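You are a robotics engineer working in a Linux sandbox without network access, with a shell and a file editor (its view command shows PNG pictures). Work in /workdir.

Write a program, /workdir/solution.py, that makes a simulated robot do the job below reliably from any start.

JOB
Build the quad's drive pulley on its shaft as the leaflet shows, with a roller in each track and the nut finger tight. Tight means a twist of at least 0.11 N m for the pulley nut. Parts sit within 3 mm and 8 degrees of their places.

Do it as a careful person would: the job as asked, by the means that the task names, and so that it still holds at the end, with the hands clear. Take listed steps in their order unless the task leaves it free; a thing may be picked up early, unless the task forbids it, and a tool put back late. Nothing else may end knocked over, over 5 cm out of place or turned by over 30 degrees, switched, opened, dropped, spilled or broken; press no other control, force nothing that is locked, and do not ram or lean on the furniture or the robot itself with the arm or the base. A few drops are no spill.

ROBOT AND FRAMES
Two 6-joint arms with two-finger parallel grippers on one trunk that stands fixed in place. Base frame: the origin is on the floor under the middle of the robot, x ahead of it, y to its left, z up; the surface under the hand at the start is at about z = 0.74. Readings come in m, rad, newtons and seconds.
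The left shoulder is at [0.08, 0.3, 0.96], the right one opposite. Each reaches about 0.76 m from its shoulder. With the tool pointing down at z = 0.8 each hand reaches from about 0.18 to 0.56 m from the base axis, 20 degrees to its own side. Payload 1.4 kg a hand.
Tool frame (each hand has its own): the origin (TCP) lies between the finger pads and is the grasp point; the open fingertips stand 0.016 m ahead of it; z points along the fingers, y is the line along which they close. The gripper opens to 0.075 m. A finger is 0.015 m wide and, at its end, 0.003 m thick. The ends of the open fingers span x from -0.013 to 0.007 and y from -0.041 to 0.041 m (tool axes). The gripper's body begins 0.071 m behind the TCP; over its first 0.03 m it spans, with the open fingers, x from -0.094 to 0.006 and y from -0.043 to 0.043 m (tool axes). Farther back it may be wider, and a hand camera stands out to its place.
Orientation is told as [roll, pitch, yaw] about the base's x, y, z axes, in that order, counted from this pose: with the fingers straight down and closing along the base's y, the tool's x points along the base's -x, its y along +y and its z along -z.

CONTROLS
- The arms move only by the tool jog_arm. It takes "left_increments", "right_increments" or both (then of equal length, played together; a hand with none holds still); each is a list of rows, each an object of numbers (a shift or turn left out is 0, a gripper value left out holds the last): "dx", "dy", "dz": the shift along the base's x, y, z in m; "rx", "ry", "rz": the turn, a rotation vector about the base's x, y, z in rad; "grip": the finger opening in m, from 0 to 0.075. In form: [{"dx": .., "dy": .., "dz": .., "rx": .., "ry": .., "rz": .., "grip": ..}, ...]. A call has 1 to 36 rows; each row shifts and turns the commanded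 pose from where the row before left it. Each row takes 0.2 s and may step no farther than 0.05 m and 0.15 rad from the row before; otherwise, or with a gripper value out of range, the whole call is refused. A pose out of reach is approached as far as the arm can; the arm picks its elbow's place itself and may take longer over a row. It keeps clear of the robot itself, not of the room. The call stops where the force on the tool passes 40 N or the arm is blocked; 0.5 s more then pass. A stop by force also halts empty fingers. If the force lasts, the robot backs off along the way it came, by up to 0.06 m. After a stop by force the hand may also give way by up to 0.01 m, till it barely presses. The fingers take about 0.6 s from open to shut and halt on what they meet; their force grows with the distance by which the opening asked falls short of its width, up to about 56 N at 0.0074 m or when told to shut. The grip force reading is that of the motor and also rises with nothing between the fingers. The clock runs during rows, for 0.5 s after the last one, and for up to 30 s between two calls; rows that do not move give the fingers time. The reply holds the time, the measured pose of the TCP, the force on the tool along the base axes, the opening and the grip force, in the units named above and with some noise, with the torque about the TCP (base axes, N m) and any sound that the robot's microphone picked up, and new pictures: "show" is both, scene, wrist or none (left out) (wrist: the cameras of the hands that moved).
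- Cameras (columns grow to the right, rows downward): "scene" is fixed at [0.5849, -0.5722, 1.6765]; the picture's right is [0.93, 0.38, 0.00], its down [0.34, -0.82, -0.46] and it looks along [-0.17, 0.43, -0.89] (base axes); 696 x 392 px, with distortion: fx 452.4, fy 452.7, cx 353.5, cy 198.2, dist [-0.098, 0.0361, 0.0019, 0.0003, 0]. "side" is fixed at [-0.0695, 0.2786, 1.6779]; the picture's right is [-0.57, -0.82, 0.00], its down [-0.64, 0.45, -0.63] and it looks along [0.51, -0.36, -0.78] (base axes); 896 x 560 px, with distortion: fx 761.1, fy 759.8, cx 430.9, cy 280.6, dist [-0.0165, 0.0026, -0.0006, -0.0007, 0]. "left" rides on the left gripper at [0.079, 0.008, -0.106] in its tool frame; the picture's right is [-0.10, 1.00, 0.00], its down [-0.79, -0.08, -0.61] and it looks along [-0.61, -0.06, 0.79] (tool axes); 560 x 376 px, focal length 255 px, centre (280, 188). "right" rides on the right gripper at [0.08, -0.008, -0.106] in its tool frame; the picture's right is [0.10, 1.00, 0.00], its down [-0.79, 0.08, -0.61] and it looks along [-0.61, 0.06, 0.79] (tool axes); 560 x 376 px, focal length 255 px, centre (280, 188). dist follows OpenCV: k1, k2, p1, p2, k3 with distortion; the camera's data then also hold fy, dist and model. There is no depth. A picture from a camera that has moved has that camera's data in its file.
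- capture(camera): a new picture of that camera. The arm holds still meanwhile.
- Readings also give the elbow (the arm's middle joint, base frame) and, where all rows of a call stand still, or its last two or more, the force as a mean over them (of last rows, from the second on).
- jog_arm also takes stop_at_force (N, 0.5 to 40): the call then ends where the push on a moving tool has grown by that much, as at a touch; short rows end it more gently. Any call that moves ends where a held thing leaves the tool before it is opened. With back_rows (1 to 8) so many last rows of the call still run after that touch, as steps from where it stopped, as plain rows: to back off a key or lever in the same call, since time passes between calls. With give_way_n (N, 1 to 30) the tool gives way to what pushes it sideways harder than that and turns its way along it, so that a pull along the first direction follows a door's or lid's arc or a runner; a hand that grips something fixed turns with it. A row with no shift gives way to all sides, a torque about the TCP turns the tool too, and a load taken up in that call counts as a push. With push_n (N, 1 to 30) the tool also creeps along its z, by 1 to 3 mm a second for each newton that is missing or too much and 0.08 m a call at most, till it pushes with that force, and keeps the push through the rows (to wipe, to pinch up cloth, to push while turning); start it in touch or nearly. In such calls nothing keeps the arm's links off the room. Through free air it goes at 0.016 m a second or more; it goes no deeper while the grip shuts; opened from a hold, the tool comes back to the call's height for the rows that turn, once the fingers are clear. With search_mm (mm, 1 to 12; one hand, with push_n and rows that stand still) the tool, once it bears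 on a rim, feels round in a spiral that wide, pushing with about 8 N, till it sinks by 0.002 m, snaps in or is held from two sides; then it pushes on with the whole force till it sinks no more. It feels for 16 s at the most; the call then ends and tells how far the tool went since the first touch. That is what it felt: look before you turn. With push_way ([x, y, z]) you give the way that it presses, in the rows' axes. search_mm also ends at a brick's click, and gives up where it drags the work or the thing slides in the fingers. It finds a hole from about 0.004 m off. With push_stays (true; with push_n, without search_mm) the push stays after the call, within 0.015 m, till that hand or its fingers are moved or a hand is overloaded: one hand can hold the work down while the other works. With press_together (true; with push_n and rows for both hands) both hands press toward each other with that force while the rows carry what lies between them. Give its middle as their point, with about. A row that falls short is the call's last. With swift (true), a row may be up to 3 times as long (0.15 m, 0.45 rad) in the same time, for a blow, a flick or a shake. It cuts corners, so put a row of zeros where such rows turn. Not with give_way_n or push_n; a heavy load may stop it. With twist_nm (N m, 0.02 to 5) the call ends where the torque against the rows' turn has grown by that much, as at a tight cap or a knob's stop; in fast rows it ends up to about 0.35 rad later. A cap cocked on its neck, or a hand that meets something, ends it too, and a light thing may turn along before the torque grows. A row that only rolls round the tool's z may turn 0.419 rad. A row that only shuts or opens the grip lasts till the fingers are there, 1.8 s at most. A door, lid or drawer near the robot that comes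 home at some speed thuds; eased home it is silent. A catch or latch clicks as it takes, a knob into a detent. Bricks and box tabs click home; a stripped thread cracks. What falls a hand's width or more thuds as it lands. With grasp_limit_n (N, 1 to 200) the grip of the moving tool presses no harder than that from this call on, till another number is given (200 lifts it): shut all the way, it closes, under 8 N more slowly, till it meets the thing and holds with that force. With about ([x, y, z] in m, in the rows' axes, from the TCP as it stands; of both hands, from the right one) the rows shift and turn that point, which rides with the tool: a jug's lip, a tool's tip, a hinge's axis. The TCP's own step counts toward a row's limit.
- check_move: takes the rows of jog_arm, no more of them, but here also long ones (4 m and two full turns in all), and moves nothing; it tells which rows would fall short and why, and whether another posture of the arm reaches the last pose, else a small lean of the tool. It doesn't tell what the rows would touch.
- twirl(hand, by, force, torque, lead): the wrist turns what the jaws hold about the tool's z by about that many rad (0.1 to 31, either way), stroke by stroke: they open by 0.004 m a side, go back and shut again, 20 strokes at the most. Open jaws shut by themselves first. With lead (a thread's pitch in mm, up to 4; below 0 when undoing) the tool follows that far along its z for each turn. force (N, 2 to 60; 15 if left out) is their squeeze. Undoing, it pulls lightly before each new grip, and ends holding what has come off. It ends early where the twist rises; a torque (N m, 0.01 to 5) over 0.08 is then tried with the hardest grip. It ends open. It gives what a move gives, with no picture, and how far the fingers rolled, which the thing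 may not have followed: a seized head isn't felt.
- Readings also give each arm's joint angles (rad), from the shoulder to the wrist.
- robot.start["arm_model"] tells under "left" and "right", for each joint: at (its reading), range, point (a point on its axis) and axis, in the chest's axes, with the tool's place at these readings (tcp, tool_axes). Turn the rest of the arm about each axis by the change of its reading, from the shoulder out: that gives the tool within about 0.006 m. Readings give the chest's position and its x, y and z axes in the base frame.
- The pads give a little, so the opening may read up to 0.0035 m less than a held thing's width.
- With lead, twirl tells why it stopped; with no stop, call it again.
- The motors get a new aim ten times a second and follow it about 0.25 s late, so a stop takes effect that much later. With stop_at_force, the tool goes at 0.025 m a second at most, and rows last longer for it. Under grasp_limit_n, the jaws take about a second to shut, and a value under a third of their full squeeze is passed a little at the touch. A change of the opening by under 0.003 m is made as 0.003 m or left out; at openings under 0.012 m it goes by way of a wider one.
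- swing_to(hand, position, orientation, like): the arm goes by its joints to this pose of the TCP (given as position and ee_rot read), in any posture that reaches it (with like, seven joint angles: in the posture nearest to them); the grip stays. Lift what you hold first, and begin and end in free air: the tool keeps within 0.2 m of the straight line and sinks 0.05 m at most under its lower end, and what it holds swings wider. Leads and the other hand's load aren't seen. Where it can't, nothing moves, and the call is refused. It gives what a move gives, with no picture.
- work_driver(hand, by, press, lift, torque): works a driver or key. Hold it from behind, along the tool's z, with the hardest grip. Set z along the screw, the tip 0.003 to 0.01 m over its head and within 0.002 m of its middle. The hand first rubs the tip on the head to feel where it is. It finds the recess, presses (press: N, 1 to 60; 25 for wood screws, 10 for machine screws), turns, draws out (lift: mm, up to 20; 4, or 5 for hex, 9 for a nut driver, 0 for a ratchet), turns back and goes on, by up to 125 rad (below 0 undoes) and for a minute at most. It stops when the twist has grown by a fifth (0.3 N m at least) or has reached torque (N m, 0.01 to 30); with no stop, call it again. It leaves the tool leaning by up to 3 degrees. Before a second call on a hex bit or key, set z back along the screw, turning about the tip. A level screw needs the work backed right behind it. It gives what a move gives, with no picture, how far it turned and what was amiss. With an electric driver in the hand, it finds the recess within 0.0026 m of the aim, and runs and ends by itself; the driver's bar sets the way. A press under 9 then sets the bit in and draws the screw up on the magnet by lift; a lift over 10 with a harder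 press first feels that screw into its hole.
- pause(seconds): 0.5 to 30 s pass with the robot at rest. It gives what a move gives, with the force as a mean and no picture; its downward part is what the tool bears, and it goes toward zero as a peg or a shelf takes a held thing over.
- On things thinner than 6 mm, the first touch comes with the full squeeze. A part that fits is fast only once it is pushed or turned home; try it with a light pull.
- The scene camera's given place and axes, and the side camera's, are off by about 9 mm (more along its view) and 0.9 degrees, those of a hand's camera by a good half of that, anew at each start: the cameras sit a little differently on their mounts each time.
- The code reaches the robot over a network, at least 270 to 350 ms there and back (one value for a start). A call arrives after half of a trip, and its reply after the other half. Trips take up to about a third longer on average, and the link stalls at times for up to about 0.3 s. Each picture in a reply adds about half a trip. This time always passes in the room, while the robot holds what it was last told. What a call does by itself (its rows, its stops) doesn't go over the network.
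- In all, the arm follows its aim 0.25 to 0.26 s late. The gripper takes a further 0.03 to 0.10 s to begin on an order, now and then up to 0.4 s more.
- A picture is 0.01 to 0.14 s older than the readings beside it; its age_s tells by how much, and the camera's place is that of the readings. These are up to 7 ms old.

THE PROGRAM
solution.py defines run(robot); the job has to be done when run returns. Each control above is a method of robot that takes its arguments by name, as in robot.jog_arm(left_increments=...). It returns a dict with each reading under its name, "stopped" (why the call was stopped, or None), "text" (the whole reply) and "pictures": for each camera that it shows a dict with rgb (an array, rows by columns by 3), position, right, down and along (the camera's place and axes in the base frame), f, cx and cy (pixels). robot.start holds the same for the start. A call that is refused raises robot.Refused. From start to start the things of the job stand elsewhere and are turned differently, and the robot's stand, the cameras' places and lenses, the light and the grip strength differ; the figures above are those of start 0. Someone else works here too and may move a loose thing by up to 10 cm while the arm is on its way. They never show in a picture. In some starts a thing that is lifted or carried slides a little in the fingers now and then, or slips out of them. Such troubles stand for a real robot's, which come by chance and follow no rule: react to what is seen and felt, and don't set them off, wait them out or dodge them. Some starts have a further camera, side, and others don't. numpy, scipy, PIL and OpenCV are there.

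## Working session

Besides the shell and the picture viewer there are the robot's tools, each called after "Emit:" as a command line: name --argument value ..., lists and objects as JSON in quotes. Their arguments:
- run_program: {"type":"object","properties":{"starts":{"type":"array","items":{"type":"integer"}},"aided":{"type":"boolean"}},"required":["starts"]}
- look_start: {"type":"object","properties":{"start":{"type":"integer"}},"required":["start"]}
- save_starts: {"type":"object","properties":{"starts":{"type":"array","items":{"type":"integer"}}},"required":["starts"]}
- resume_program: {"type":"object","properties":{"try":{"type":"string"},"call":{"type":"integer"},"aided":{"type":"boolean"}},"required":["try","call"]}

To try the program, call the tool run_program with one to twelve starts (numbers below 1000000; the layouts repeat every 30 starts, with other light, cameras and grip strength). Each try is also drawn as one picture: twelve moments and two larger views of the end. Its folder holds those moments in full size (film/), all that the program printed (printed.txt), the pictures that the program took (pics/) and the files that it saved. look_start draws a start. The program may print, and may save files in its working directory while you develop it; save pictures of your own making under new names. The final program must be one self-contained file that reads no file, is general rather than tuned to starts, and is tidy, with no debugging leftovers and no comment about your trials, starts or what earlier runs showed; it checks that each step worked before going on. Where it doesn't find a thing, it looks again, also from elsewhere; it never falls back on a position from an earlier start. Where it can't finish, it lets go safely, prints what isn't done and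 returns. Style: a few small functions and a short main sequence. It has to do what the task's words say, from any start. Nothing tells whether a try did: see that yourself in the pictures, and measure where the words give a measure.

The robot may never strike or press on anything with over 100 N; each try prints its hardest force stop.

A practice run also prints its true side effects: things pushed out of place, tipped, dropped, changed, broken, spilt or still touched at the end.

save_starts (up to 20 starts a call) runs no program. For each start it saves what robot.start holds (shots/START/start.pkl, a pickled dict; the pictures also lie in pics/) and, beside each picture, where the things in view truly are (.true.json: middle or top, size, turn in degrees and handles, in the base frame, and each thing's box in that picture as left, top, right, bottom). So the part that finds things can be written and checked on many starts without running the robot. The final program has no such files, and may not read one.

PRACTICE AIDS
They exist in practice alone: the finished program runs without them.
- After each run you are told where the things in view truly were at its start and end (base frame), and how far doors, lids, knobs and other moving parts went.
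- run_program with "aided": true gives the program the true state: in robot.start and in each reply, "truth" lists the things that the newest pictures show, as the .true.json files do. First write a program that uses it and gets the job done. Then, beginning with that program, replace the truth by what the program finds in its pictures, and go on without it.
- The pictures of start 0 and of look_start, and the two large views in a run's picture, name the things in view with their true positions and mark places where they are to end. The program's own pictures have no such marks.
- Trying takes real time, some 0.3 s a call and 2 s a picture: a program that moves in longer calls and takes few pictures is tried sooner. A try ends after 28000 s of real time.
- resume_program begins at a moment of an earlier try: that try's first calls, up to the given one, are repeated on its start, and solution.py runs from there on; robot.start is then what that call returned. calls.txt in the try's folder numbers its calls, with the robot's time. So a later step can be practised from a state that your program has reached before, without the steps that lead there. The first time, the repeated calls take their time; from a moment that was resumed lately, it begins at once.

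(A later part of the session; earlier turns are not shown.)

View /workdir/tmp/a.png

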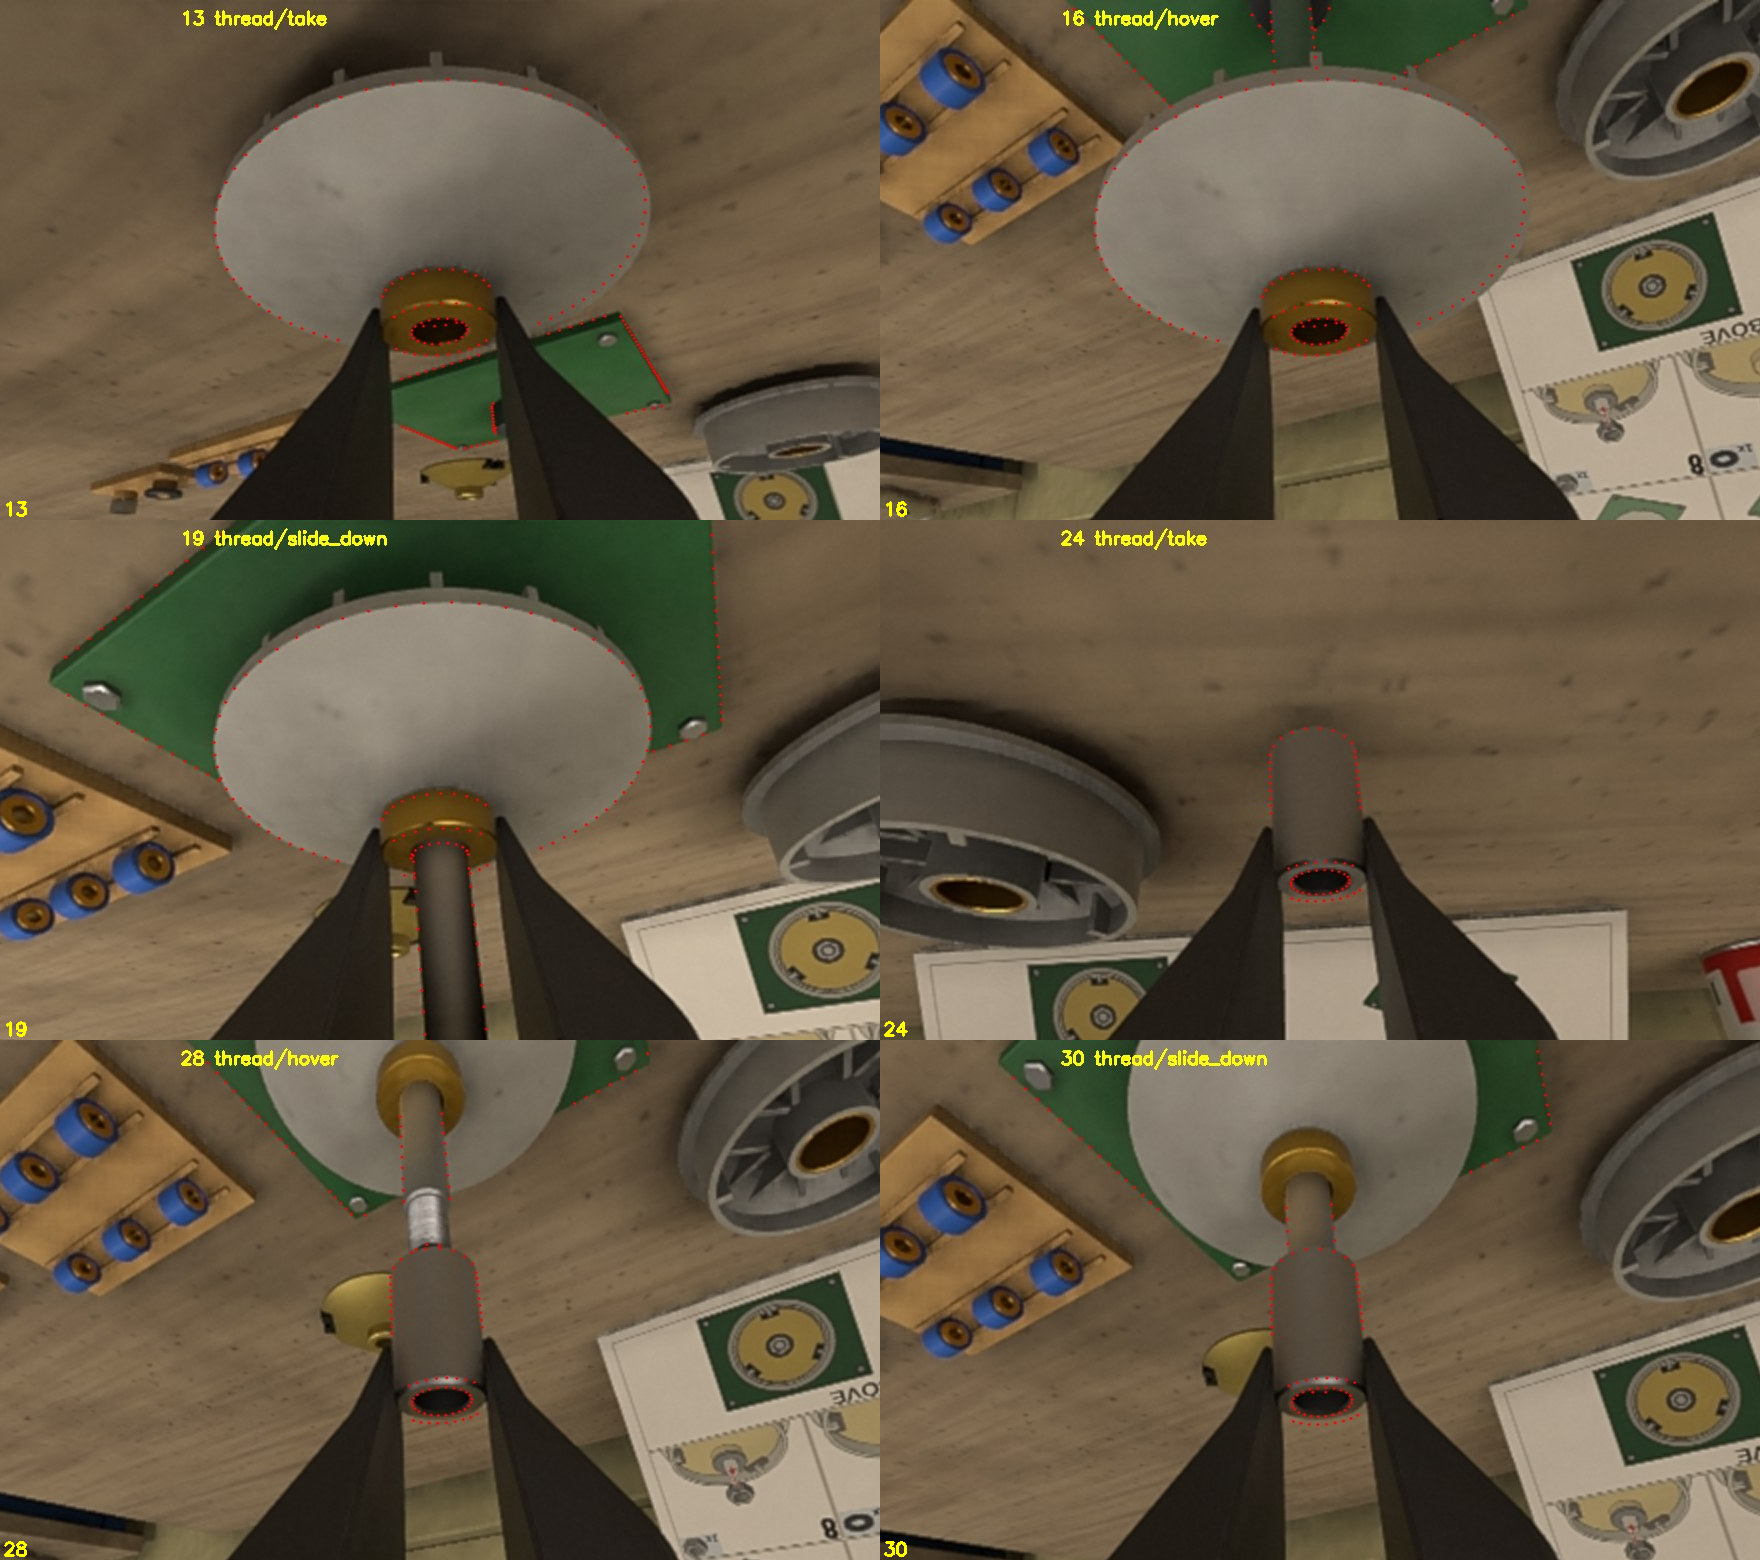

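```bash
cd /workdir && ls && ls src dev runs && wc -l src/*.py dev/*.py && cat src/a_geom.py src/b_shape.py src/c_models.py
```

```text
__pycache__
dev
pics
runs
shots
solution.py
src
start0
tmp
dev:
an1.py
base.py
cal1.py
cal2.py
debug.py
dim1.py
dim2.py
dim3.py
ex1.py
ex2.py
ex3.py
ex4.py
ex5.py
kin.py
lib.py
mk
reach.py
sheet.py
t1.py
t2.py
t3.py
t4.py
t5.py
top.py
vis0.py
vis1.py
vs

runs:
003_start2
004_start0
005_start0
006_start12
007_start17
007_start25
008_start25
009_start0
009_start1
009_start11
009_start14
009_start16
009_start2
009_start22
009_start3
009_start5
009_start6
009_start7
009_start9
010_start4
011_start4

src:
a_geom.py
b_shape.py
c_models.py
d_filter.py
e_view.py
f_arm.py
g_cell.py
h_job.py
   95 src/a_geom.py
   72 src/b_shape.py
   95 src/c_models.py
  125 src/d_filter.py
  152 src/e_view.py
   92 src/f_arm.py
  139 src/g_cell.py
   88 src/h_job.py
   12 dev/an1.py
   37 dev/base.py
   17 dev/cal1.py
   14 dev/cal2.py
   55 dev/debug.py
   23 dev/dim1.py
   27 dev/dim2.py
   32 dev/dim3.py
   22 dev/ex1.py
   13 dev/ex2.py
   22 dev/ex3.py
   25 dev/ex4.py
    9 dev/ex5.py
   31 dev/kin.py
   19 dev/lib.py
   24 dev/reach.py
   18 dev/sheet.py
   19 dev/t1.py
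   12 dev/t2.py
   19 dev/t3.py
   18 dev/t4.py
   13 dev/t5.py
   11 dev/top.py
  150 dev/vis0.py
   79 dev/vis1.py
 1579 total
"""Builds the drive pulley on its shaft.

Outline models of the parts are fitted to the hand cameras' pictures. One filter holds the parts'
places together with the arms' reading errors, so that every look also calibrates the arms.
One hand carries a part while the other watches the shaft from the side.
"""
import functools
import itertools
import math

import cv2
import numpy as np
from scipy.spatial.transform import Rotation

MM, DEG = 0.001, math.pi / 180
TABLE, TRAVEL, OPEN = 0.74, 0.92, 0.075
SEEN, UNSEEN, EDGE_NOISE = 0.14, 0.25, 0.8
UP = np.array([0.0, 0.0, 1.0])
DOWN = np.diag([-1.0, 1.0, -1.0])
inv, norm = np.linalg.inv, np.linalg.norm


class Trouble(Exception):
    """A step did not work."""


# ---------------------------------------------------------------- geometry

def rot(vector):
    return cv2.Rodrigues(np.array(vector, float))[0]


def rot_vector(R):
    return Rotation.from_matrix(R).as_rotvec()


def pose(p=(0, 0, 0), R=None):
    T = np.eye(4)
    T[:3, 3] = p
    if R is not None:
        T[:3, :3] = R
    return T


def upright(x, y, z, yaw=0.0):
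    return pose((x, y, z), rot(UP * yaw))


def apply(T, points):
    return points @ T[:3, :3].T + T[:3, 3]


def shifted(T, by):
    return pose(T[:3, 3] + by, T[:3, :3])


def nudged(T, step):
    return pose(T[:3, 3] + step[:3], rot(step[3:]) @ T[:3, :3])


def step_between(A, B):
    return np.r_[B[:3, 3] - A[:3, 3], rot_vector(B[:3, :3] @ A[:3, :3].T)]


def turned(T, centre, vector):
    return pose(centre, rot(vector)) @ pose(-np.asarray(centre)) @ T


def wrap(angle, period=2 * math.pi):
    return (angle + period / 2) % period - period / 2


def bearing(v):
    return math.atan2(v[1], v[0])


def along(angle):
    return np.array([math.cos(angle), math.sin(angle), 0.0])


def lean(T):
    return math.acos(min(1.0, max(-1.0, T[2, 2])))


def aim(heading, tilt):
    """Tool axes: the jaws close level, the fingers lean out along the heading by the tilt."""
    return rot(UP * heading) @ rot([0, -tilt, 0]) @ DOWN




def levelling(axis):
    """The least turn that makes an axis point up."""
    across = np.cross(axis, UP)
    return rot(across / (norm(across) + 1e-12) * math.atan2(norm(across), axis[2]))
# ---------------------------------------------------------------- outline models (mm)

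# How a material differs from what lies beside it: in lightness, coolness and greenness.
ANY, LIGHT, DARK, GREY = (0, 0, 0), (1, 0, 0), (-1, 0, 0), (.7, 1, 0)
COOL, BRASS, GREEN, SOOT = (0, 1.3, 0), (0, -1.3, 0), (0, 0, 3), (-.7, .5, -1)


def ring(r, z, count, look, inward=(-1, 0)):
    """Edge samples as rows of: point, direction, the side on which the material lies, its look."""
    a = (np.arange(count) + .5) * 2 * math.pi / count
    out = np.c_[np.cos(a), np.sin(a), 0 * a]
    return np.c_[r * out + z * UP, np.cross(UP, out), inward[0] * out + inward[1] * UP, np.tile(look, (count, 1))]


def line(a, b, count, look, inward=(0, 0, 1)):
    span = np.subtract(b, a)
    points = a + np.outer((np.arange(count) + .5) / count, span)
    return np.c_[points, np.tile(np.r_[span / norm(span), inward, look], (count, 1))]


def spun(edges, degrees):
    rows = np.vstack(edges)
    return np.vstack([np.c_[(rows[:, :9].reshape(-1, 3) @ rot(UP * a * DEG).T).reshape(-1, 9), rows[:, 9:]]
                      for a in degrees])


def mirrored(edges):
    rows = np.vstack(edges)
    return np.vstack([rows, rows * ([1, -1, 1] * 3 + [1, 1, 1])])


class Shape:
    """Fixed edges, the flanks of tubes and of a slab, and a round hull that hides what is behind it."""

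    def __init__(self, edges, hull=(), tubes=(), slab=None):
        self.fixed, self.tubes, self.slab = np.vstack(edges), tubes, slab
        self.hull = np.reshape(hull, (-1, 2)) * MM

    def edges(self, eye):
        rows, eye = [self.fixed], eye / MM
        for (r, low, high, look), side in itertools.product(self.tubes, (-1, 1)):
            out = along(bearing(eye) + side * math.acos(min(1, r / (norm(eye[:2]) + 1e-9))))
            rows.append(line(r * out + low * UP, r * out + high * UP, min(16, max(4, int(high - low) // 2)), look, -out))
        for k, side in itertools.product((0, 1) if self.slab else (), (-1, 1)):
            out, half = side * np.eye(3)[k], .96 * self.slab[1 - k] * np.eye(3)[1 - k]
            middle = out * self.slab[k] + UP * self.slab[2] * (eye @ out < self.slab[k])
            rows.append(line(middle - half, middle + half, 28, GREEN, -out))
        rows = np.vstack(rows)
        rows[:, :3] *= MM
        return rows

    def hides(self, points, eye):
        ray = (eye - points) / norm(eye - points, axis=1)[:, None]
        hidden = np.zeros(len(points), bool)
        for (r0, z0), (r1, z1) in zip(self.hull[:-1], self.hull[1:]):
            if z0 == z1:
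                t = (z0 - points[:, 2]) / (ray[:, 2] + 1e-12)
                r = norm(points[:, :2] + t[:, None] * ray[:, :2], axis=1)
                hidden |= (t > 1.5 * MM) & (r > min(r0, r1)) & (r < max(r0, r1))
                continue
            slope = (r1 - r0) / (z1 - z0)
            r, dr = r0 + slope * (points[:, 2] - z0), slope * ray[:, 2]
            a = (ray[:, :2] ** 2).sum(1) - dr * dr + 1e-12
            b = (points[:, :2] * ray[:, :2]).sum(1) - r * dr
            root = b * b - a * ((points[:, :2] ** 2).sum(1) - r * r)
            for side in (-1, 1):
                t = (side * np.sqrt(abs(root)) - b) / a
                z = points[:, 2] + t * ray[:, 2]
                hidden |= (root > 0) & (t > 1.5 * MM) & (z > min(z0, z1)) & (z < max(z0, z1))
        return hidden




def shaft_shape():
    hull = [(15, 6), (15, 21), (7, 21), (7, 101.5), (5.8, 101.5), (5.8, 121.3), (0, 121.3)]
    return Shape([ring(15, 6, 20, SOOT), ring(15, 21, 20, ANY), ring(5.6, 121.3, 10, ANY)], hull,
                 [(15, 6, 21, SOOT), (7, 21, 101, ANY)], (62.3, 76.4, 6))


def finned_shape():
    return Shape([ring(55, 8.8, 72, GREY), ring(14.6, 20.7, 28, BRASS), ring(14.6, 30, 28, BRASS),
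                  ring(7.3, 30, 20, LIGHT, (1, 0))],
                 [(15, 0), (55, 7), (55, 8.8), (14.6, 20.7), (14.6, 30), (7.3, 30)], [(14.6, 21, 30, BRASS)])


def sleeve_shape():
    return Shape([ring(12, 0.5, 20, COOL), ring(11.9, 39.5, 32, GREY), ring(7.4, 39.4, 24, LIGHT, (1, 0))],
                 [(12, 0), (12, 39.4), (7.3, 39.4)], [(12, 1, 39, COOL)])


def sliding_shape():
    walls = [line((17, 7.6, 22.7), (38, 7.6, 22.7), 6, LIGHT, (0, 1, 0)),
             line((17, 10, 22.7), (38, 10, 22.7), 6, LIGHT, (0, -1, 0))]
    rib = [line((39.2, 1.8, 38), (45.9, 1.8, 38), 5, LIGHT, (0, -1, 0)),
           line((39.2, 0, 38), (39.2, 1.8, 38), 1, LIGHT, (1, 0, 0))]
    rings = [ring(55, 12.9, 48, GREY), ring(49, 38, 64, GREY), ring(45.9, 38, 64, LIGHT, (1, 0)),
             ring(16.55, 36.1, 28, LIGHT), ring(14, 36.1, 28, BRASS)]
    hull = [(15, 0), (55, 11), (55, 12.9), (49, 13.3), (49, 38), (45.9, 38), (45.9, 26.3), (30, 13.8),
            (16.55, 13.8), (16.55, 36.1), (12.3, 36.1)]
    return Shape(rings + [spun([mirrored(walls)], range(30, 360, 60)), spun([mirrored(rib)], (0, 120, 240))], hull)


def ramp_shape():
    slide = [line((35.3, 0, 8.7), (35.3, 9.5, 8.7), 3, SOOT, (1, 0, 0)),
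             line((35.3, 9.55, 8.7), (43.5, 9.55, 8.7), 4, SOOT, (0, -1, 0)),
             line((38.3, 2.5, 8.7), (43.5, 2.5, 8.7), 3, SOOT, (0, 1, 0))]
    rings = [ring(44, 3.1, 72, BRASS), ring(12.9, 16.9, 20, ANY), ring(12.9, 25, 28, ANY), ring(7.25, 25, 20, LIGHT, (1, 0))]
    return Shape(rings + [spun([mirrored(slide)], (0, 120, 240))], [(44, 0), (44, 3.1), (12.9, 16.9), (12.9, 25), (7.25, 25)])


def roller_shape():
    return Shape([ring(8.6, -6.9, 16, COOL, (-1, 3)), ring(8.6, 6.9, 16, COOL, (-1, -3))],
                 [(0, -7), (8.6, -7), (8.6, 7), (0, 7)], [(9, -6, 6, COOL)])


def washer_shape():
    return Shape([ring(13.9, 0.3, 32, DARK), ring(13.9, 3.7, 32, DARK), ring(6.5, 3.7, 16, ANY)],
                 [(13.9, 0), (13.9, 3.7), (6.5, 3.7)])


def nut_shape():
    face = [line((9.5, -5.5, 10), (9.5, 5.5, 10), 5, GREY, (-1, 0, 0)), line((9.5, -5.5, 0), (9.5, 5.5, 0), 5, COOL),
            line((9.5, 5.5, 0), (9.5, 5.5, 10), 4, ANY, (-1, 0, 0))]
    return Shape([ring(6, 10, 20, LIGHT, (1, 0)), spun(face, range(0, 360, 60))], [(9.5, 0), (9.5, 10), (6, 10)])


def fingers_shape(gap):
    edges = np.vstack([line((-5.85, 0, 12.3), (-16.5, 0, .8), 5, DARK, (0, 1, 0)),
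                       line((-16.5, 0, .8), (-49.9, 2.3, -36), 14, DARK, (0, 1, 0)),
                       line((6.4, 2.75, 14), (6.5, 7.3, -12), 10, DARK, (0, -1, 0)),
                       line((6.55, 10.45, -20), (6.55, 19.65, -42), 10, DARK, (0, -1, 0)),
                       line((6.4, .3, 14), (6.4, 2.5, 14), 3, DARK, (-1, 0, -1))])
    edges[:, 1] += gap / MM / 2
    return Shape([mirrored([edges])])


def gripper_outlines(gap):
    """Corners of the two fingers and of the gripper's body, in the tool's axes."""
    finger = np.array([(6.4, 0, 15), (6.4, 3, 15), (6.5, 8, -13), (6.5, 27, -56), (6.5, 27, -70), (-75, 0, -70),
                       (-50, 0, -36), (-16.5, 0, 1), (-6, 0, 12.5)]) * MM + (0, gap / 2, 0)
    body = np.array([(6.5, 50, -60), (6.5, -50, -60), (0, -50, -130), (0, 50, -130)]) * MM
    return finger, finger * (1, -1, 1), body


# Mean and spread of a surface's tint, as logarithms of its ratio to the table's.
WOOD, BOARD = ((0, 0, 0), (.3, .07, .04)), ((-.05, -.33, .06), (.35, .13, .05))
PAINT, BLUE = ((-.48, .4, .46), (.3, .15, .12)), ((-.2, 1.4, -.1), (.45, .5, .15))
ALLOY, CAST = ((.19, .25, -.02), (.25, .08, .04)), ((-.3, .27, -.02), (.25, .08, .04))
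GOLD, BRONZE = ((-.2, -.47, .22), (.4, .16, .08)), ((-.4, -.9, .3), (.45, .3, .12))
BUSH = (-1.5, -1, .28), (.45, .45, .18)
STEEL, SHINE = ((-.33, .11, 0), (.3, .08, .03)), ((.05, .24, -.02), (.35, .09, .04))
HOLE, BLACK = ((-1.1, .25, -.03), (.45, .2, .06)), ((-.7, .32, -.04), (.35, .15, .05))


def patch(paint, r, z, count=10):
    return paint, ring(r, z, count, ANY)[:, :3] * MM


SHAFT_PATCHES = [patch(PAINT, 54, 6, 16), patch(WOOD, 102, 0, 16), patch(HOLE, 11, 15)]
FINNED_PATCHES = [patch(ALLOY, 45, 12), patch(BRONZE, 11, 28), patch(WOOD, 78, 0)]
SLEEVE_PATCHES = [patch(HOLE, 3, 40, 4), patch(SHINE, 10, 40), patch(STEEL, 6, 8, 6), patch(WOOD, 38, 20)]
SLIDING_PATCHES = [patch(CAST, 40, 30), patch(CAST, 25, 30), patch(BUSH, 7, 36), patch(WOOD, 80, 15)]
RAMP_PATCHES = [patch(GOLD, 30, 9), patch(GOLD, 19, 14), patch(WOOD, 60, 0)]
ROLLER_PATCHES = [patch(BLUE, 4, 2, 6)]
WASHER_PATCHES = [patch(BLACK, 10.3, 4), patch(BOARD, 1.5, 4, 3), patch(BOARD, 19, -6)]
NUT_PATCHES = [patch(STEEL, 7.5, 6), patch(BOARD, 17, -6)]
```

```bash
cd /workdir && cat src/d_filter.py src/e_view.py src/f_arm.py
```

```text
# ---------------------------------------------------------------- the filter

def adjoint(T):
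    R = T[:3, :3]
    return np.block([[R, np.cross(T[:3, 3], R.T).T], [0 * R, R]])


def doubt(mm, degrees):
    return np.r_[np.ones(3) * mm * MM, np.ones(3) * degrees * DEG]


class Belief:
    """The joint uncertainty of all frames: six entries each, a shift and a turn in the frame's own axes."""

    def __init__(self):
        self.frames, self.P = [], np.zeros((0, 0))

    def add(self, frame):
        self.frames.append(frame)
        self.P = np.pad(self.P, (0, 6))
        return slice(len(self.P) - 6, len(self.P))

    def loosen(self, frame, sigma, keep=1.0):
        self.P[frame.slots] *= keep
        self.P[:, frame.slots] *= keep
        self.P[frame.slots, frame.slots] += np.diag(sigma ** 2)

    def refine(self, rounds):
        """An iterated update. Each round gives weighted rows and misses, taken at the estimate so far."""
        total = np.zeros(len(self.P))
        for rows, misses in rounds:
            information = rows.T @ rows
            after = np.linalg.solve(np.eye(len(total)) + self.P @ information, self.P)
            step = after @ (rows.T @ misses + information @ total) - total
            total += step
            for frame in self.frames:
                frame.correct(step[frame.slots])
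        self.P = (after + after.T) / 2


class Frame:
    """A pose on a parent frame, or in the room."""

    def __init__(self, belief, shape=None):
        self.belief, self.shape, self.slots = belief, shape, belief.add(self)
        self.parent, self.local = None, np.eye(4)

    @property
    def T(self):
        return self.parent.T @ self.local if self.parent else self.local

    @property
    def place(self):
        return self.T[:3, 3].copy()

    def put(self, T, sigma, parent=None):
        self.parent, self.local = parent, inv(parent.T) @ T if parent else T
        self.belief.loosen(self, sigma, keep=0)
        return self

    def twists(self):
        """How the filter's entries move this frame."""
        J = self.parent.twists() if self.parent else np.zeros((6, len(self.belief.P)))
        J[:, self.slots] = adjoint(self.T)
        return J

    def correct(self, step):
        self.local = self.local @ pose(step[:3], rot(step[3:]))


SLOP = doubt(.9, .15)


class Chain(Frame):
    """An arm's six joints. Its entries in the filter are the errors of their readings."""
    USED = [0, 1, 3, 4, 5, 6]

    def __init__(self, belief, start, side):
        super().__init__(belief)
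        model, chest = start['arm_model'][side], pose(start['chest position'], np.transpose(start['chest axes']))
        self.zero, self.limits, points, axes = (np.array(model[k])[self.USED] for k in ('at', 'range', 'point', 'axis'))
        self.points, self.axes = apply(chest, points), axes @ chest[:3, :3].T / norm(axes, axis=1)[:, None]
        self.tool = chest @ pose(model['tcp'], Rotation.from_matrix(np.transpose(model['tool_axes'])).as_matrix())
        self.errors = np.zeros(6)
        self.set(self.zero)
        belief.loosen(self, np.full(6, 3.5 * DEG))
        tip_shift = (adjoint(inv(self.T)) @ self.twists())[:3]
        belief.refine([(tip_shift / (4 * MM), np.zeros(3))])

    def forward(self, angles):
        """The tool's pose, and a point on each joint's axis with its direction."""
        T, points, axes = np.eye(4), [], []
        for point, axis, angle in zip(self.points, self.axes, angles - self.zero):
            points.append(apply(T, point))
            axes.append(T[:3, :3] @ axis)
            T = turned(T, points[-1], axes[-1] * angle)
        return T @ self.tool, np.array(points), np.array(axes)

    def solve(self, goal, angles):
        """Joint angles for a true pose of the tool, or None where it is out of reach."""
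        for _ in range(30):
            T, points, axes = self.forward(angles + self.errors)
            miss = step_between(T, goal) * [1, 1, 1, .2, .2, .2]
            if norm(miss) < 2e-5:
                return angles
            J = np.c_[np.cross(axes, T[:3, 3] - points), .2 * axes].T
            step = np.linalg.solve(J.T @ J + 2e-5 * np.eye(6), J.T @ miss)
            angles = np.clip(angles + step * min(1, .4 / abs(step).max()), *(self.limits + [.04, -.04]).T)
        return None

    def set(self, angles):
        self.angles = angles
        self.local, points, axes = self.forward(angles + self.errors)
        self.screws = np.c_[np.cross(points, axes), axes].T

    def twists(self):
        J = np.zeros((6, len(self.belief.P)))
        J[:, self.slots] = self.screws
        return J

    def correct(self, step):
        self.errors = self.errors + step
        self.set(self.angles)


# ---------------------------------------------------------------- pictures

def sample(image, uv):
    flat = uv.reshape(-1, uv.shape[-2], 2).astype(np.float32)
    return cv2.remap(image, flat[..., 0], flat[..., 1], cv2.INTER_LINEAR).reshape(uv.shape[:-1] + image.shape[2:])


class Outline:
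    """The edge samples of a shape that a view shows, with their places and normals in the picture."""

    def __init__(self, view, shape, T, others=(), masked=True, most=1000):
        eye = view.camera.place
        edges = shape.edges(apply(inv(T), eye))
        points = apply(T, edges[:, :3])
        seen = ~shape.hides(edges[:, :3], apply(inv(T), eye))
        self.total = seen.sum()
        if masked:
            seen &= sample(view.free, view.project(points)) > 0
        for other in others if seen.any() else ():
            back = inv(other.T)
            seen &= ~other.shape.hides(apply(back, points), apply(back, eye))
        keep = np.flatnonzero(seen)
        if len(keep) > most:
            keep = keep[np.linspace(0, len(keep) - 1, most).astype(int)]
        self.count, self.points, self.looks = len(keep), points[keep], edges[keep, 9:]
        self.uv, self.shifts = view.project(self.points), view.shifts(self.points)
        tangent, inward = (np.einsum('nij,nj->ni', self.shifts[..., :3], edges[keep, k:k + 3] @ T[:3, :3].T) for k in (3, 6))
        normals = tangent[:, ::-1] * (-1, 1) / (norm(tangent, axis=1)[:, None] + 1e-9)
        self.normals = normals * np.where((normals * inward).sum(1) < 0, -1, 1)[:, None]


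class View:
    """A hand camera's picture, as lightness, coolness and greenness beside those of the table."""

    def __init__(self, picture, arm):
        self.camera, self.focal = arm.camera, picture['f']
        self.centre = np.array([picture['cx'], picture['cy']]) - .5
        colours = cv2.GaussianBlur(picture['rgb'].astype(np.float32), (0, 0), .6)
        mix = np.float32([[1 / 3, -1, -.5], [1 / 3, 0, 1], [1 / 3, 1, -.5]])
        self.features = colours / arm.table_colour @ mix
        self.tints = np.log((cv2.GaussianBlur(colours, (0, 0), .6) + 4) / (arm.table_colour + 4)) @ mix
        free = np.ones(colours.shape[:2], np.uint8)
        for corners in gripper_outlines(arm.gap) if arm.fingers_known else ():
            cv2.fillPoly(free, [np.rint(self.project(apply(arm.hand.T, corners))).astype(np.int32)], 0)
        self.free = cv2.erode(free, np.ones((7, 7)), borderValue=0)
        slopes = np.stack([cv2.Sobel(self.features, -1, 1, 0), cv2.Sobel(self.features, -1, 0, 1)]) / 8
        steep = np.sqrt((slopes ** 2).sum((0, 3))) + 1e-6
        sharp = np.clip(2 * (steep / cv2.GaussianBlur(steep, (0, 0), 3) - 1), 0, 1)
        slopes *= (self.free * sharp / np.hypot(steep, .04))[..., None]
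        self.slopes = {blur: [cv2.GaussianBlur(s, (0, 0), blur) for s in slopes] for blur in (2.5, 1.5, .7)}

    def project(self, points):
        local = apply(inv(self.camera.T), points)
        return self.focal * local[..., :2] / np.maximum(local[..., 2:], .01) + self.centre

    def shifts(self, points):
        """How points move in the picture under a twist about the room's origin."""
        local, R = apply(inv(self.camera.T), points), self.camera.T[:3, :3]
        depth = np.maximum(local[:, 2, None, None], .01)
        slide = self.focal / depth * (R.T[:2] - local[:, :2, None] / depth * R.T[2])
        return np.concatenate([slide, np.cross(points[:, None], slide)], axis=2)

    def score(self, outline, uv, blur):
        """How well the picture's edges bear out an outline that is laid at these pixels."""
        looks = outline.looks / (norm(outline.looks, axis=1)[:, None] + 1e-9)
        agree = sum(np.einsum('...nc,nc->...', sample(self.slopes[blur][k], uv), looks * outline.normals[:, k:k + 1])
                    for k in (0, 1))
        return agree / max(1, outline.looks.any(1).sum())

    def edge_misses(self, outline, width):
        """The distance to the nearest fitting edge across each sample, and a weight for it."""
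        steps = np.arange(-width - 1, width + 1.01, .5)
        profile = sample(self.features, outline.uv[:, None] + steps[:, None] * outline.normals[:, None])
        slope, steps = profile[:, 2:] - profile[:, :-2], steps[2:-2]
        strength = np.where(outline.looks.any(1)[:, None], (slope * outline.looks[:, None]).sum(2), norm(slope, axis=2))
        before, here, after = strength[:, :-2], strength[:, 1:-1], strength[:, 2:]
        peaks = (here >= before) & (here >= after) & (here > .025)
        merit = peaks * np.sqrt(np.clip(here, 0, .3)) * np.exp(-1.5 * (steps / width) ** 2)
        best = np.arange(outline.count), merit.argmax(1)
        a, b, c = before[best], here[best], after[best]
        misses = steps[best[1]] + np.clip(.25 * (a - c) / np.minimum(a - 2 * b + c, -1e-6), -.25, .25)
        return misses, np.clip(b / .08, 0, 1) * peaks[best] / (1 + (4 * misses / width) ** 2)

    def relative(self, body):
        return body.twists() - self.camera.twists()

    def snap(self, body, others):
        """Tries poses of a body within its uncertainty and takes the best as a rough measurement."""
        outline = Outline(self, body.shape, body.T, others, masked=False, most=110)
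        if outline.count < 10 or sample(self.free, outline.uv).mean() < .25:
            return False
        J, belief = self.relative(body), body.belief
        values, vectors = np.linalg.eigh(J @ belief.P @ J.T)
        root = vectors * np.sqrt(np.maximum(values, 0))
        _, reach, turn = np.linalg.svd((outline.shifts @ root).reshape(-1, 6) / math.sqrt(outline.count), False)
        modes, best = outline.shifts @ root @ turn.T, np.zeros((1, 6))
        random = np.random.default_rng(0)
        for blur, spread in ((2.5, 99), (2.5, 4), (1.5, 2), (1.5, 1), (.7, .5)):
            count = int(np.clip(200 * reach[0], 400, 6000)) if spread == 99 else 600
            tries = random.normal(size=(count, 6)) * np.minimum(1.3, spread / (reach + 1e-9))
            tries = np.vstack([best, tries + best[random.integers(len(best), size=count)]])
            scores = self.score(outline, outline.uv + np.einsum('nij,kj->kni', modes, tries), blur)
            order = np.argsort(.002 * (tries ** 2).sum(1) - scores)
            best = tries[order[:6]]
        uv = outline.uv + modes @ best[0]
        if scores[order[0]] < SEEN * max(.4, sample(self.free, uv).mean()):
            return False
        weight = 1.5 / math.sqrt(outline.count)
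        belief.refine([(weight * (outline.shifts @ J).reshape(2 * outline.count, -1), weight * (uv - outline.uv).ravel())])
        return True

    def fit(self, bodies, others=()):
        """Refines the filter on those of the bodies that the picture shows, and returns them."""
        blockers = {body: [other for other in others if other is not body] for body in bodies}
        seen = [body for body in bodies if self.snap(body, blockers[body])]

        def rounds():
            for width in (4, 3, 3, 2, 2, 2):
                rows, misses = [np.zeros((0, len(seen[0].belief.P)))], [[]]
                for body in seen:
                    outline = Outline(self, body.shape, body.T, blockers[body])
                    if outline.count:
                        miss, weight = self.edge_misses(outline, width)
                        weight = np.sqrt(weight) / EDGE_NOISE
                        across = np.einsum('ni,nij->nj', outline.normals, outline.shifts)
                        rows.append(weight[:, None] * across @ self.relative(body))
                        misses.append(weight * miss)
                yield np.vstack(rows), np.concatenate(misses)

        if seen:
            seen[0].belief.refine(rounds())
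        return seen

    def rate(self, shape, T, others=(), blur=.7):
        outline = Outline(self, shape, T, others)
        return self.score(outline, outline.uv, blur) if outline.count > .2 * outline.total else 0.0

    def likeness(self, paint):
        mean, spread = np.float32(paint)
        return np.where(self.free, np.exp(-.5 * (((self.tints - mean) / spread) ** 2).sum(2)), np.float32(UNSEEN))

    def scan(self, patches, places):
        """How well the colours round each of the places fit a part's patches."""
        score = np.ones(len(places))
        shown = np.flatnonzero((abs(self.project(places) - self.centre) < self.centre).all(1))
        for paint, points in patches if len(shown) else ():
            uv = np.clip(self.project(places[shown, None] + points), 0, 2 * self.centre)
            likeness = self.likeness(paint)
            score[shown] *= np.concatenate([sample(likeness, uv[k:k + 30000]) for k in range(0, len(uv), 30000)]).mean(1)
        return np.isin(np.arange(len(places)), shown) * score ** (1 / len(patches))


# ---------------------------------------------------------------- arms

class Arm:
    """One arm with its hand and camera. Poses are true ones, as far as the filter knows them."""

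    def __init__(self, robot, belief, side):
        self.robot, self.side, self.chain = robot, side, Chain(belief, robot.start, side)
        self.base, self.fingers_known = self.chain.points[0], False
        self.chain.set(np.array(robot.start[side + '_joint angles'])[Chain.USED])
        self.hand = Frame(belief).put(self.chain.T, SLOP, self.chain)
        self.read(robot.start)
        picture = robot.start['pictures'][side]
        axes = Rotation.from_matrix(np.c_[picture['right'], picture['down'], picture['along']]).as_matrix()
        self.camera = Frame(belief).put(pose(picture['position'], axes), doubt((4.7, 3.5, 5.5), .35), self.hand)
        self.table_colour = None
        self.fingers = Frame(belief).put(self.hand.T, doubt(.2, .1), self.hand)
        self.aimed = self.chain.forward(self.chain.angles)[0]

    def read(self, reply):
        before = self.chain.T
        self.chain.set(np.array(reply[self.side + '_joint angles'])[Chain.USED])
        self.gap, self.force = reply[self.side + '_finger_gap'], np.array(reply[self.side + '_contact_force'])
        way = norm(step_between(before, self.chain.T) * [1, 1, 1, .15, .15, .15])
        keep = math.exp(-way / .25)
        self.hand.local = nudged(np.eye(4), keep * step_between(np.eye(4), self.hand.local))
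        self.hand.belief.loosen(self.hand, SLOP * math.sqrt(1.02 - keep ** 2), keep)

    def jog(self, step=np.zeros(6), rows=1, rest=0, grip=None, **options):
        row = dict(zip(('dx', 'dy', 'dz', 'rx', 'ry', 'rz'), (step / rows).tolist()))
        if grip is not None:
            row['grip'] = float(np.clip(grip, 0, OPEN))
        reply = self.robot.jog_arm(**{self.side + '_increments': [row] * rows + [{'dx': 0.0}] * rest}, **options)
        self.read(reply)
        return reply

    def solve(self, goal):
        return self.chain.solve(goal @ inv(self.hand.local), self.chain.angles)

    def move(self, goal, speed=.12, onward=False, **options):
        """One straight move. It starts from the measured pose, or (onward) from the pose last aimed at."""
        angles = self.solve(goal)
        if angles is None:
            raise Trouble('a pose is out of reach')
        start = self.aimed if onward else self.chain.forward(self.chain.angles)[0]
        self.aimed = self.chain.forward(angles)[0]
        step = step_between(start, self.aimed)
        rows = math.ceil(max(norm(step[:3]) / (.2 * speed), norm(step[3:]) / min(.14, 1.2 * speed), 1))
        return self.jog(step, min(rows, 34), **options)

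    def miss(self, goal):
        return step_between(self.hand.T, goal)

    def settle(self, goal, tolerance=1.5 * MM, tries=4, **options):
        """Repeats a move until the soft joints have really brought the hand there."""
        for _ in range(tries):
            if norm(self.miss(goal) * [1, 1, 1, .05, .05, .05]) < tolerance:
                return True
            self.move(goal, **options)
        return False

    def view(self):
        picture = self.jog(show='wrist')['pictures'][self.side]
        if self.table_colour is None:
            self.table_colour = np.median(picture['rgb'][:150].reshape(-1, 3), 0).astype(np.float32)
        if not self.fingers_known:
            self.fingers.shape = fingers_shape(self.gap)
            self.fingers_known = bool(View(picture, self).fit([self.fingers]))
        return View(picture, self)

    def travel(self, goal, height=TRAVEL, **options):
        """Up, across and down again."""
        here, top = self.hand.T, max(height, goal[2, 3])
        if norm(self.miss(goal)[:2]) > .025 or norm(self.miss(goal)[3:]) > .15:
            if here[2, 3] < height - .005:
                self.move(shifted(here, UP * (height - here[2, 3])))
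            if goal[2, 3] < top - .005:
                self.move(shifted(goal, UP * (top - goal[2, 3])), speed=.16)
        return self.move(goal, speed=.16, **options)

    def park(self):
        goal = pose((.27, self.base[1] * 1.1, 1.0), aim(0, 15 * DEG))
        if norm(self.miss(goal)[:3]) > .06:
            self.travel(goal)

    def azimuth(self, point):
        return bearing(point - self.base)

    def reaches(self, goal):
        """Whether a pose lies within reach with some room to spare."""
        return self.solve(shifted(goal, .012 * along(self.azimuth(goal[:3, 3])) + .005 * UP)) is not None
```

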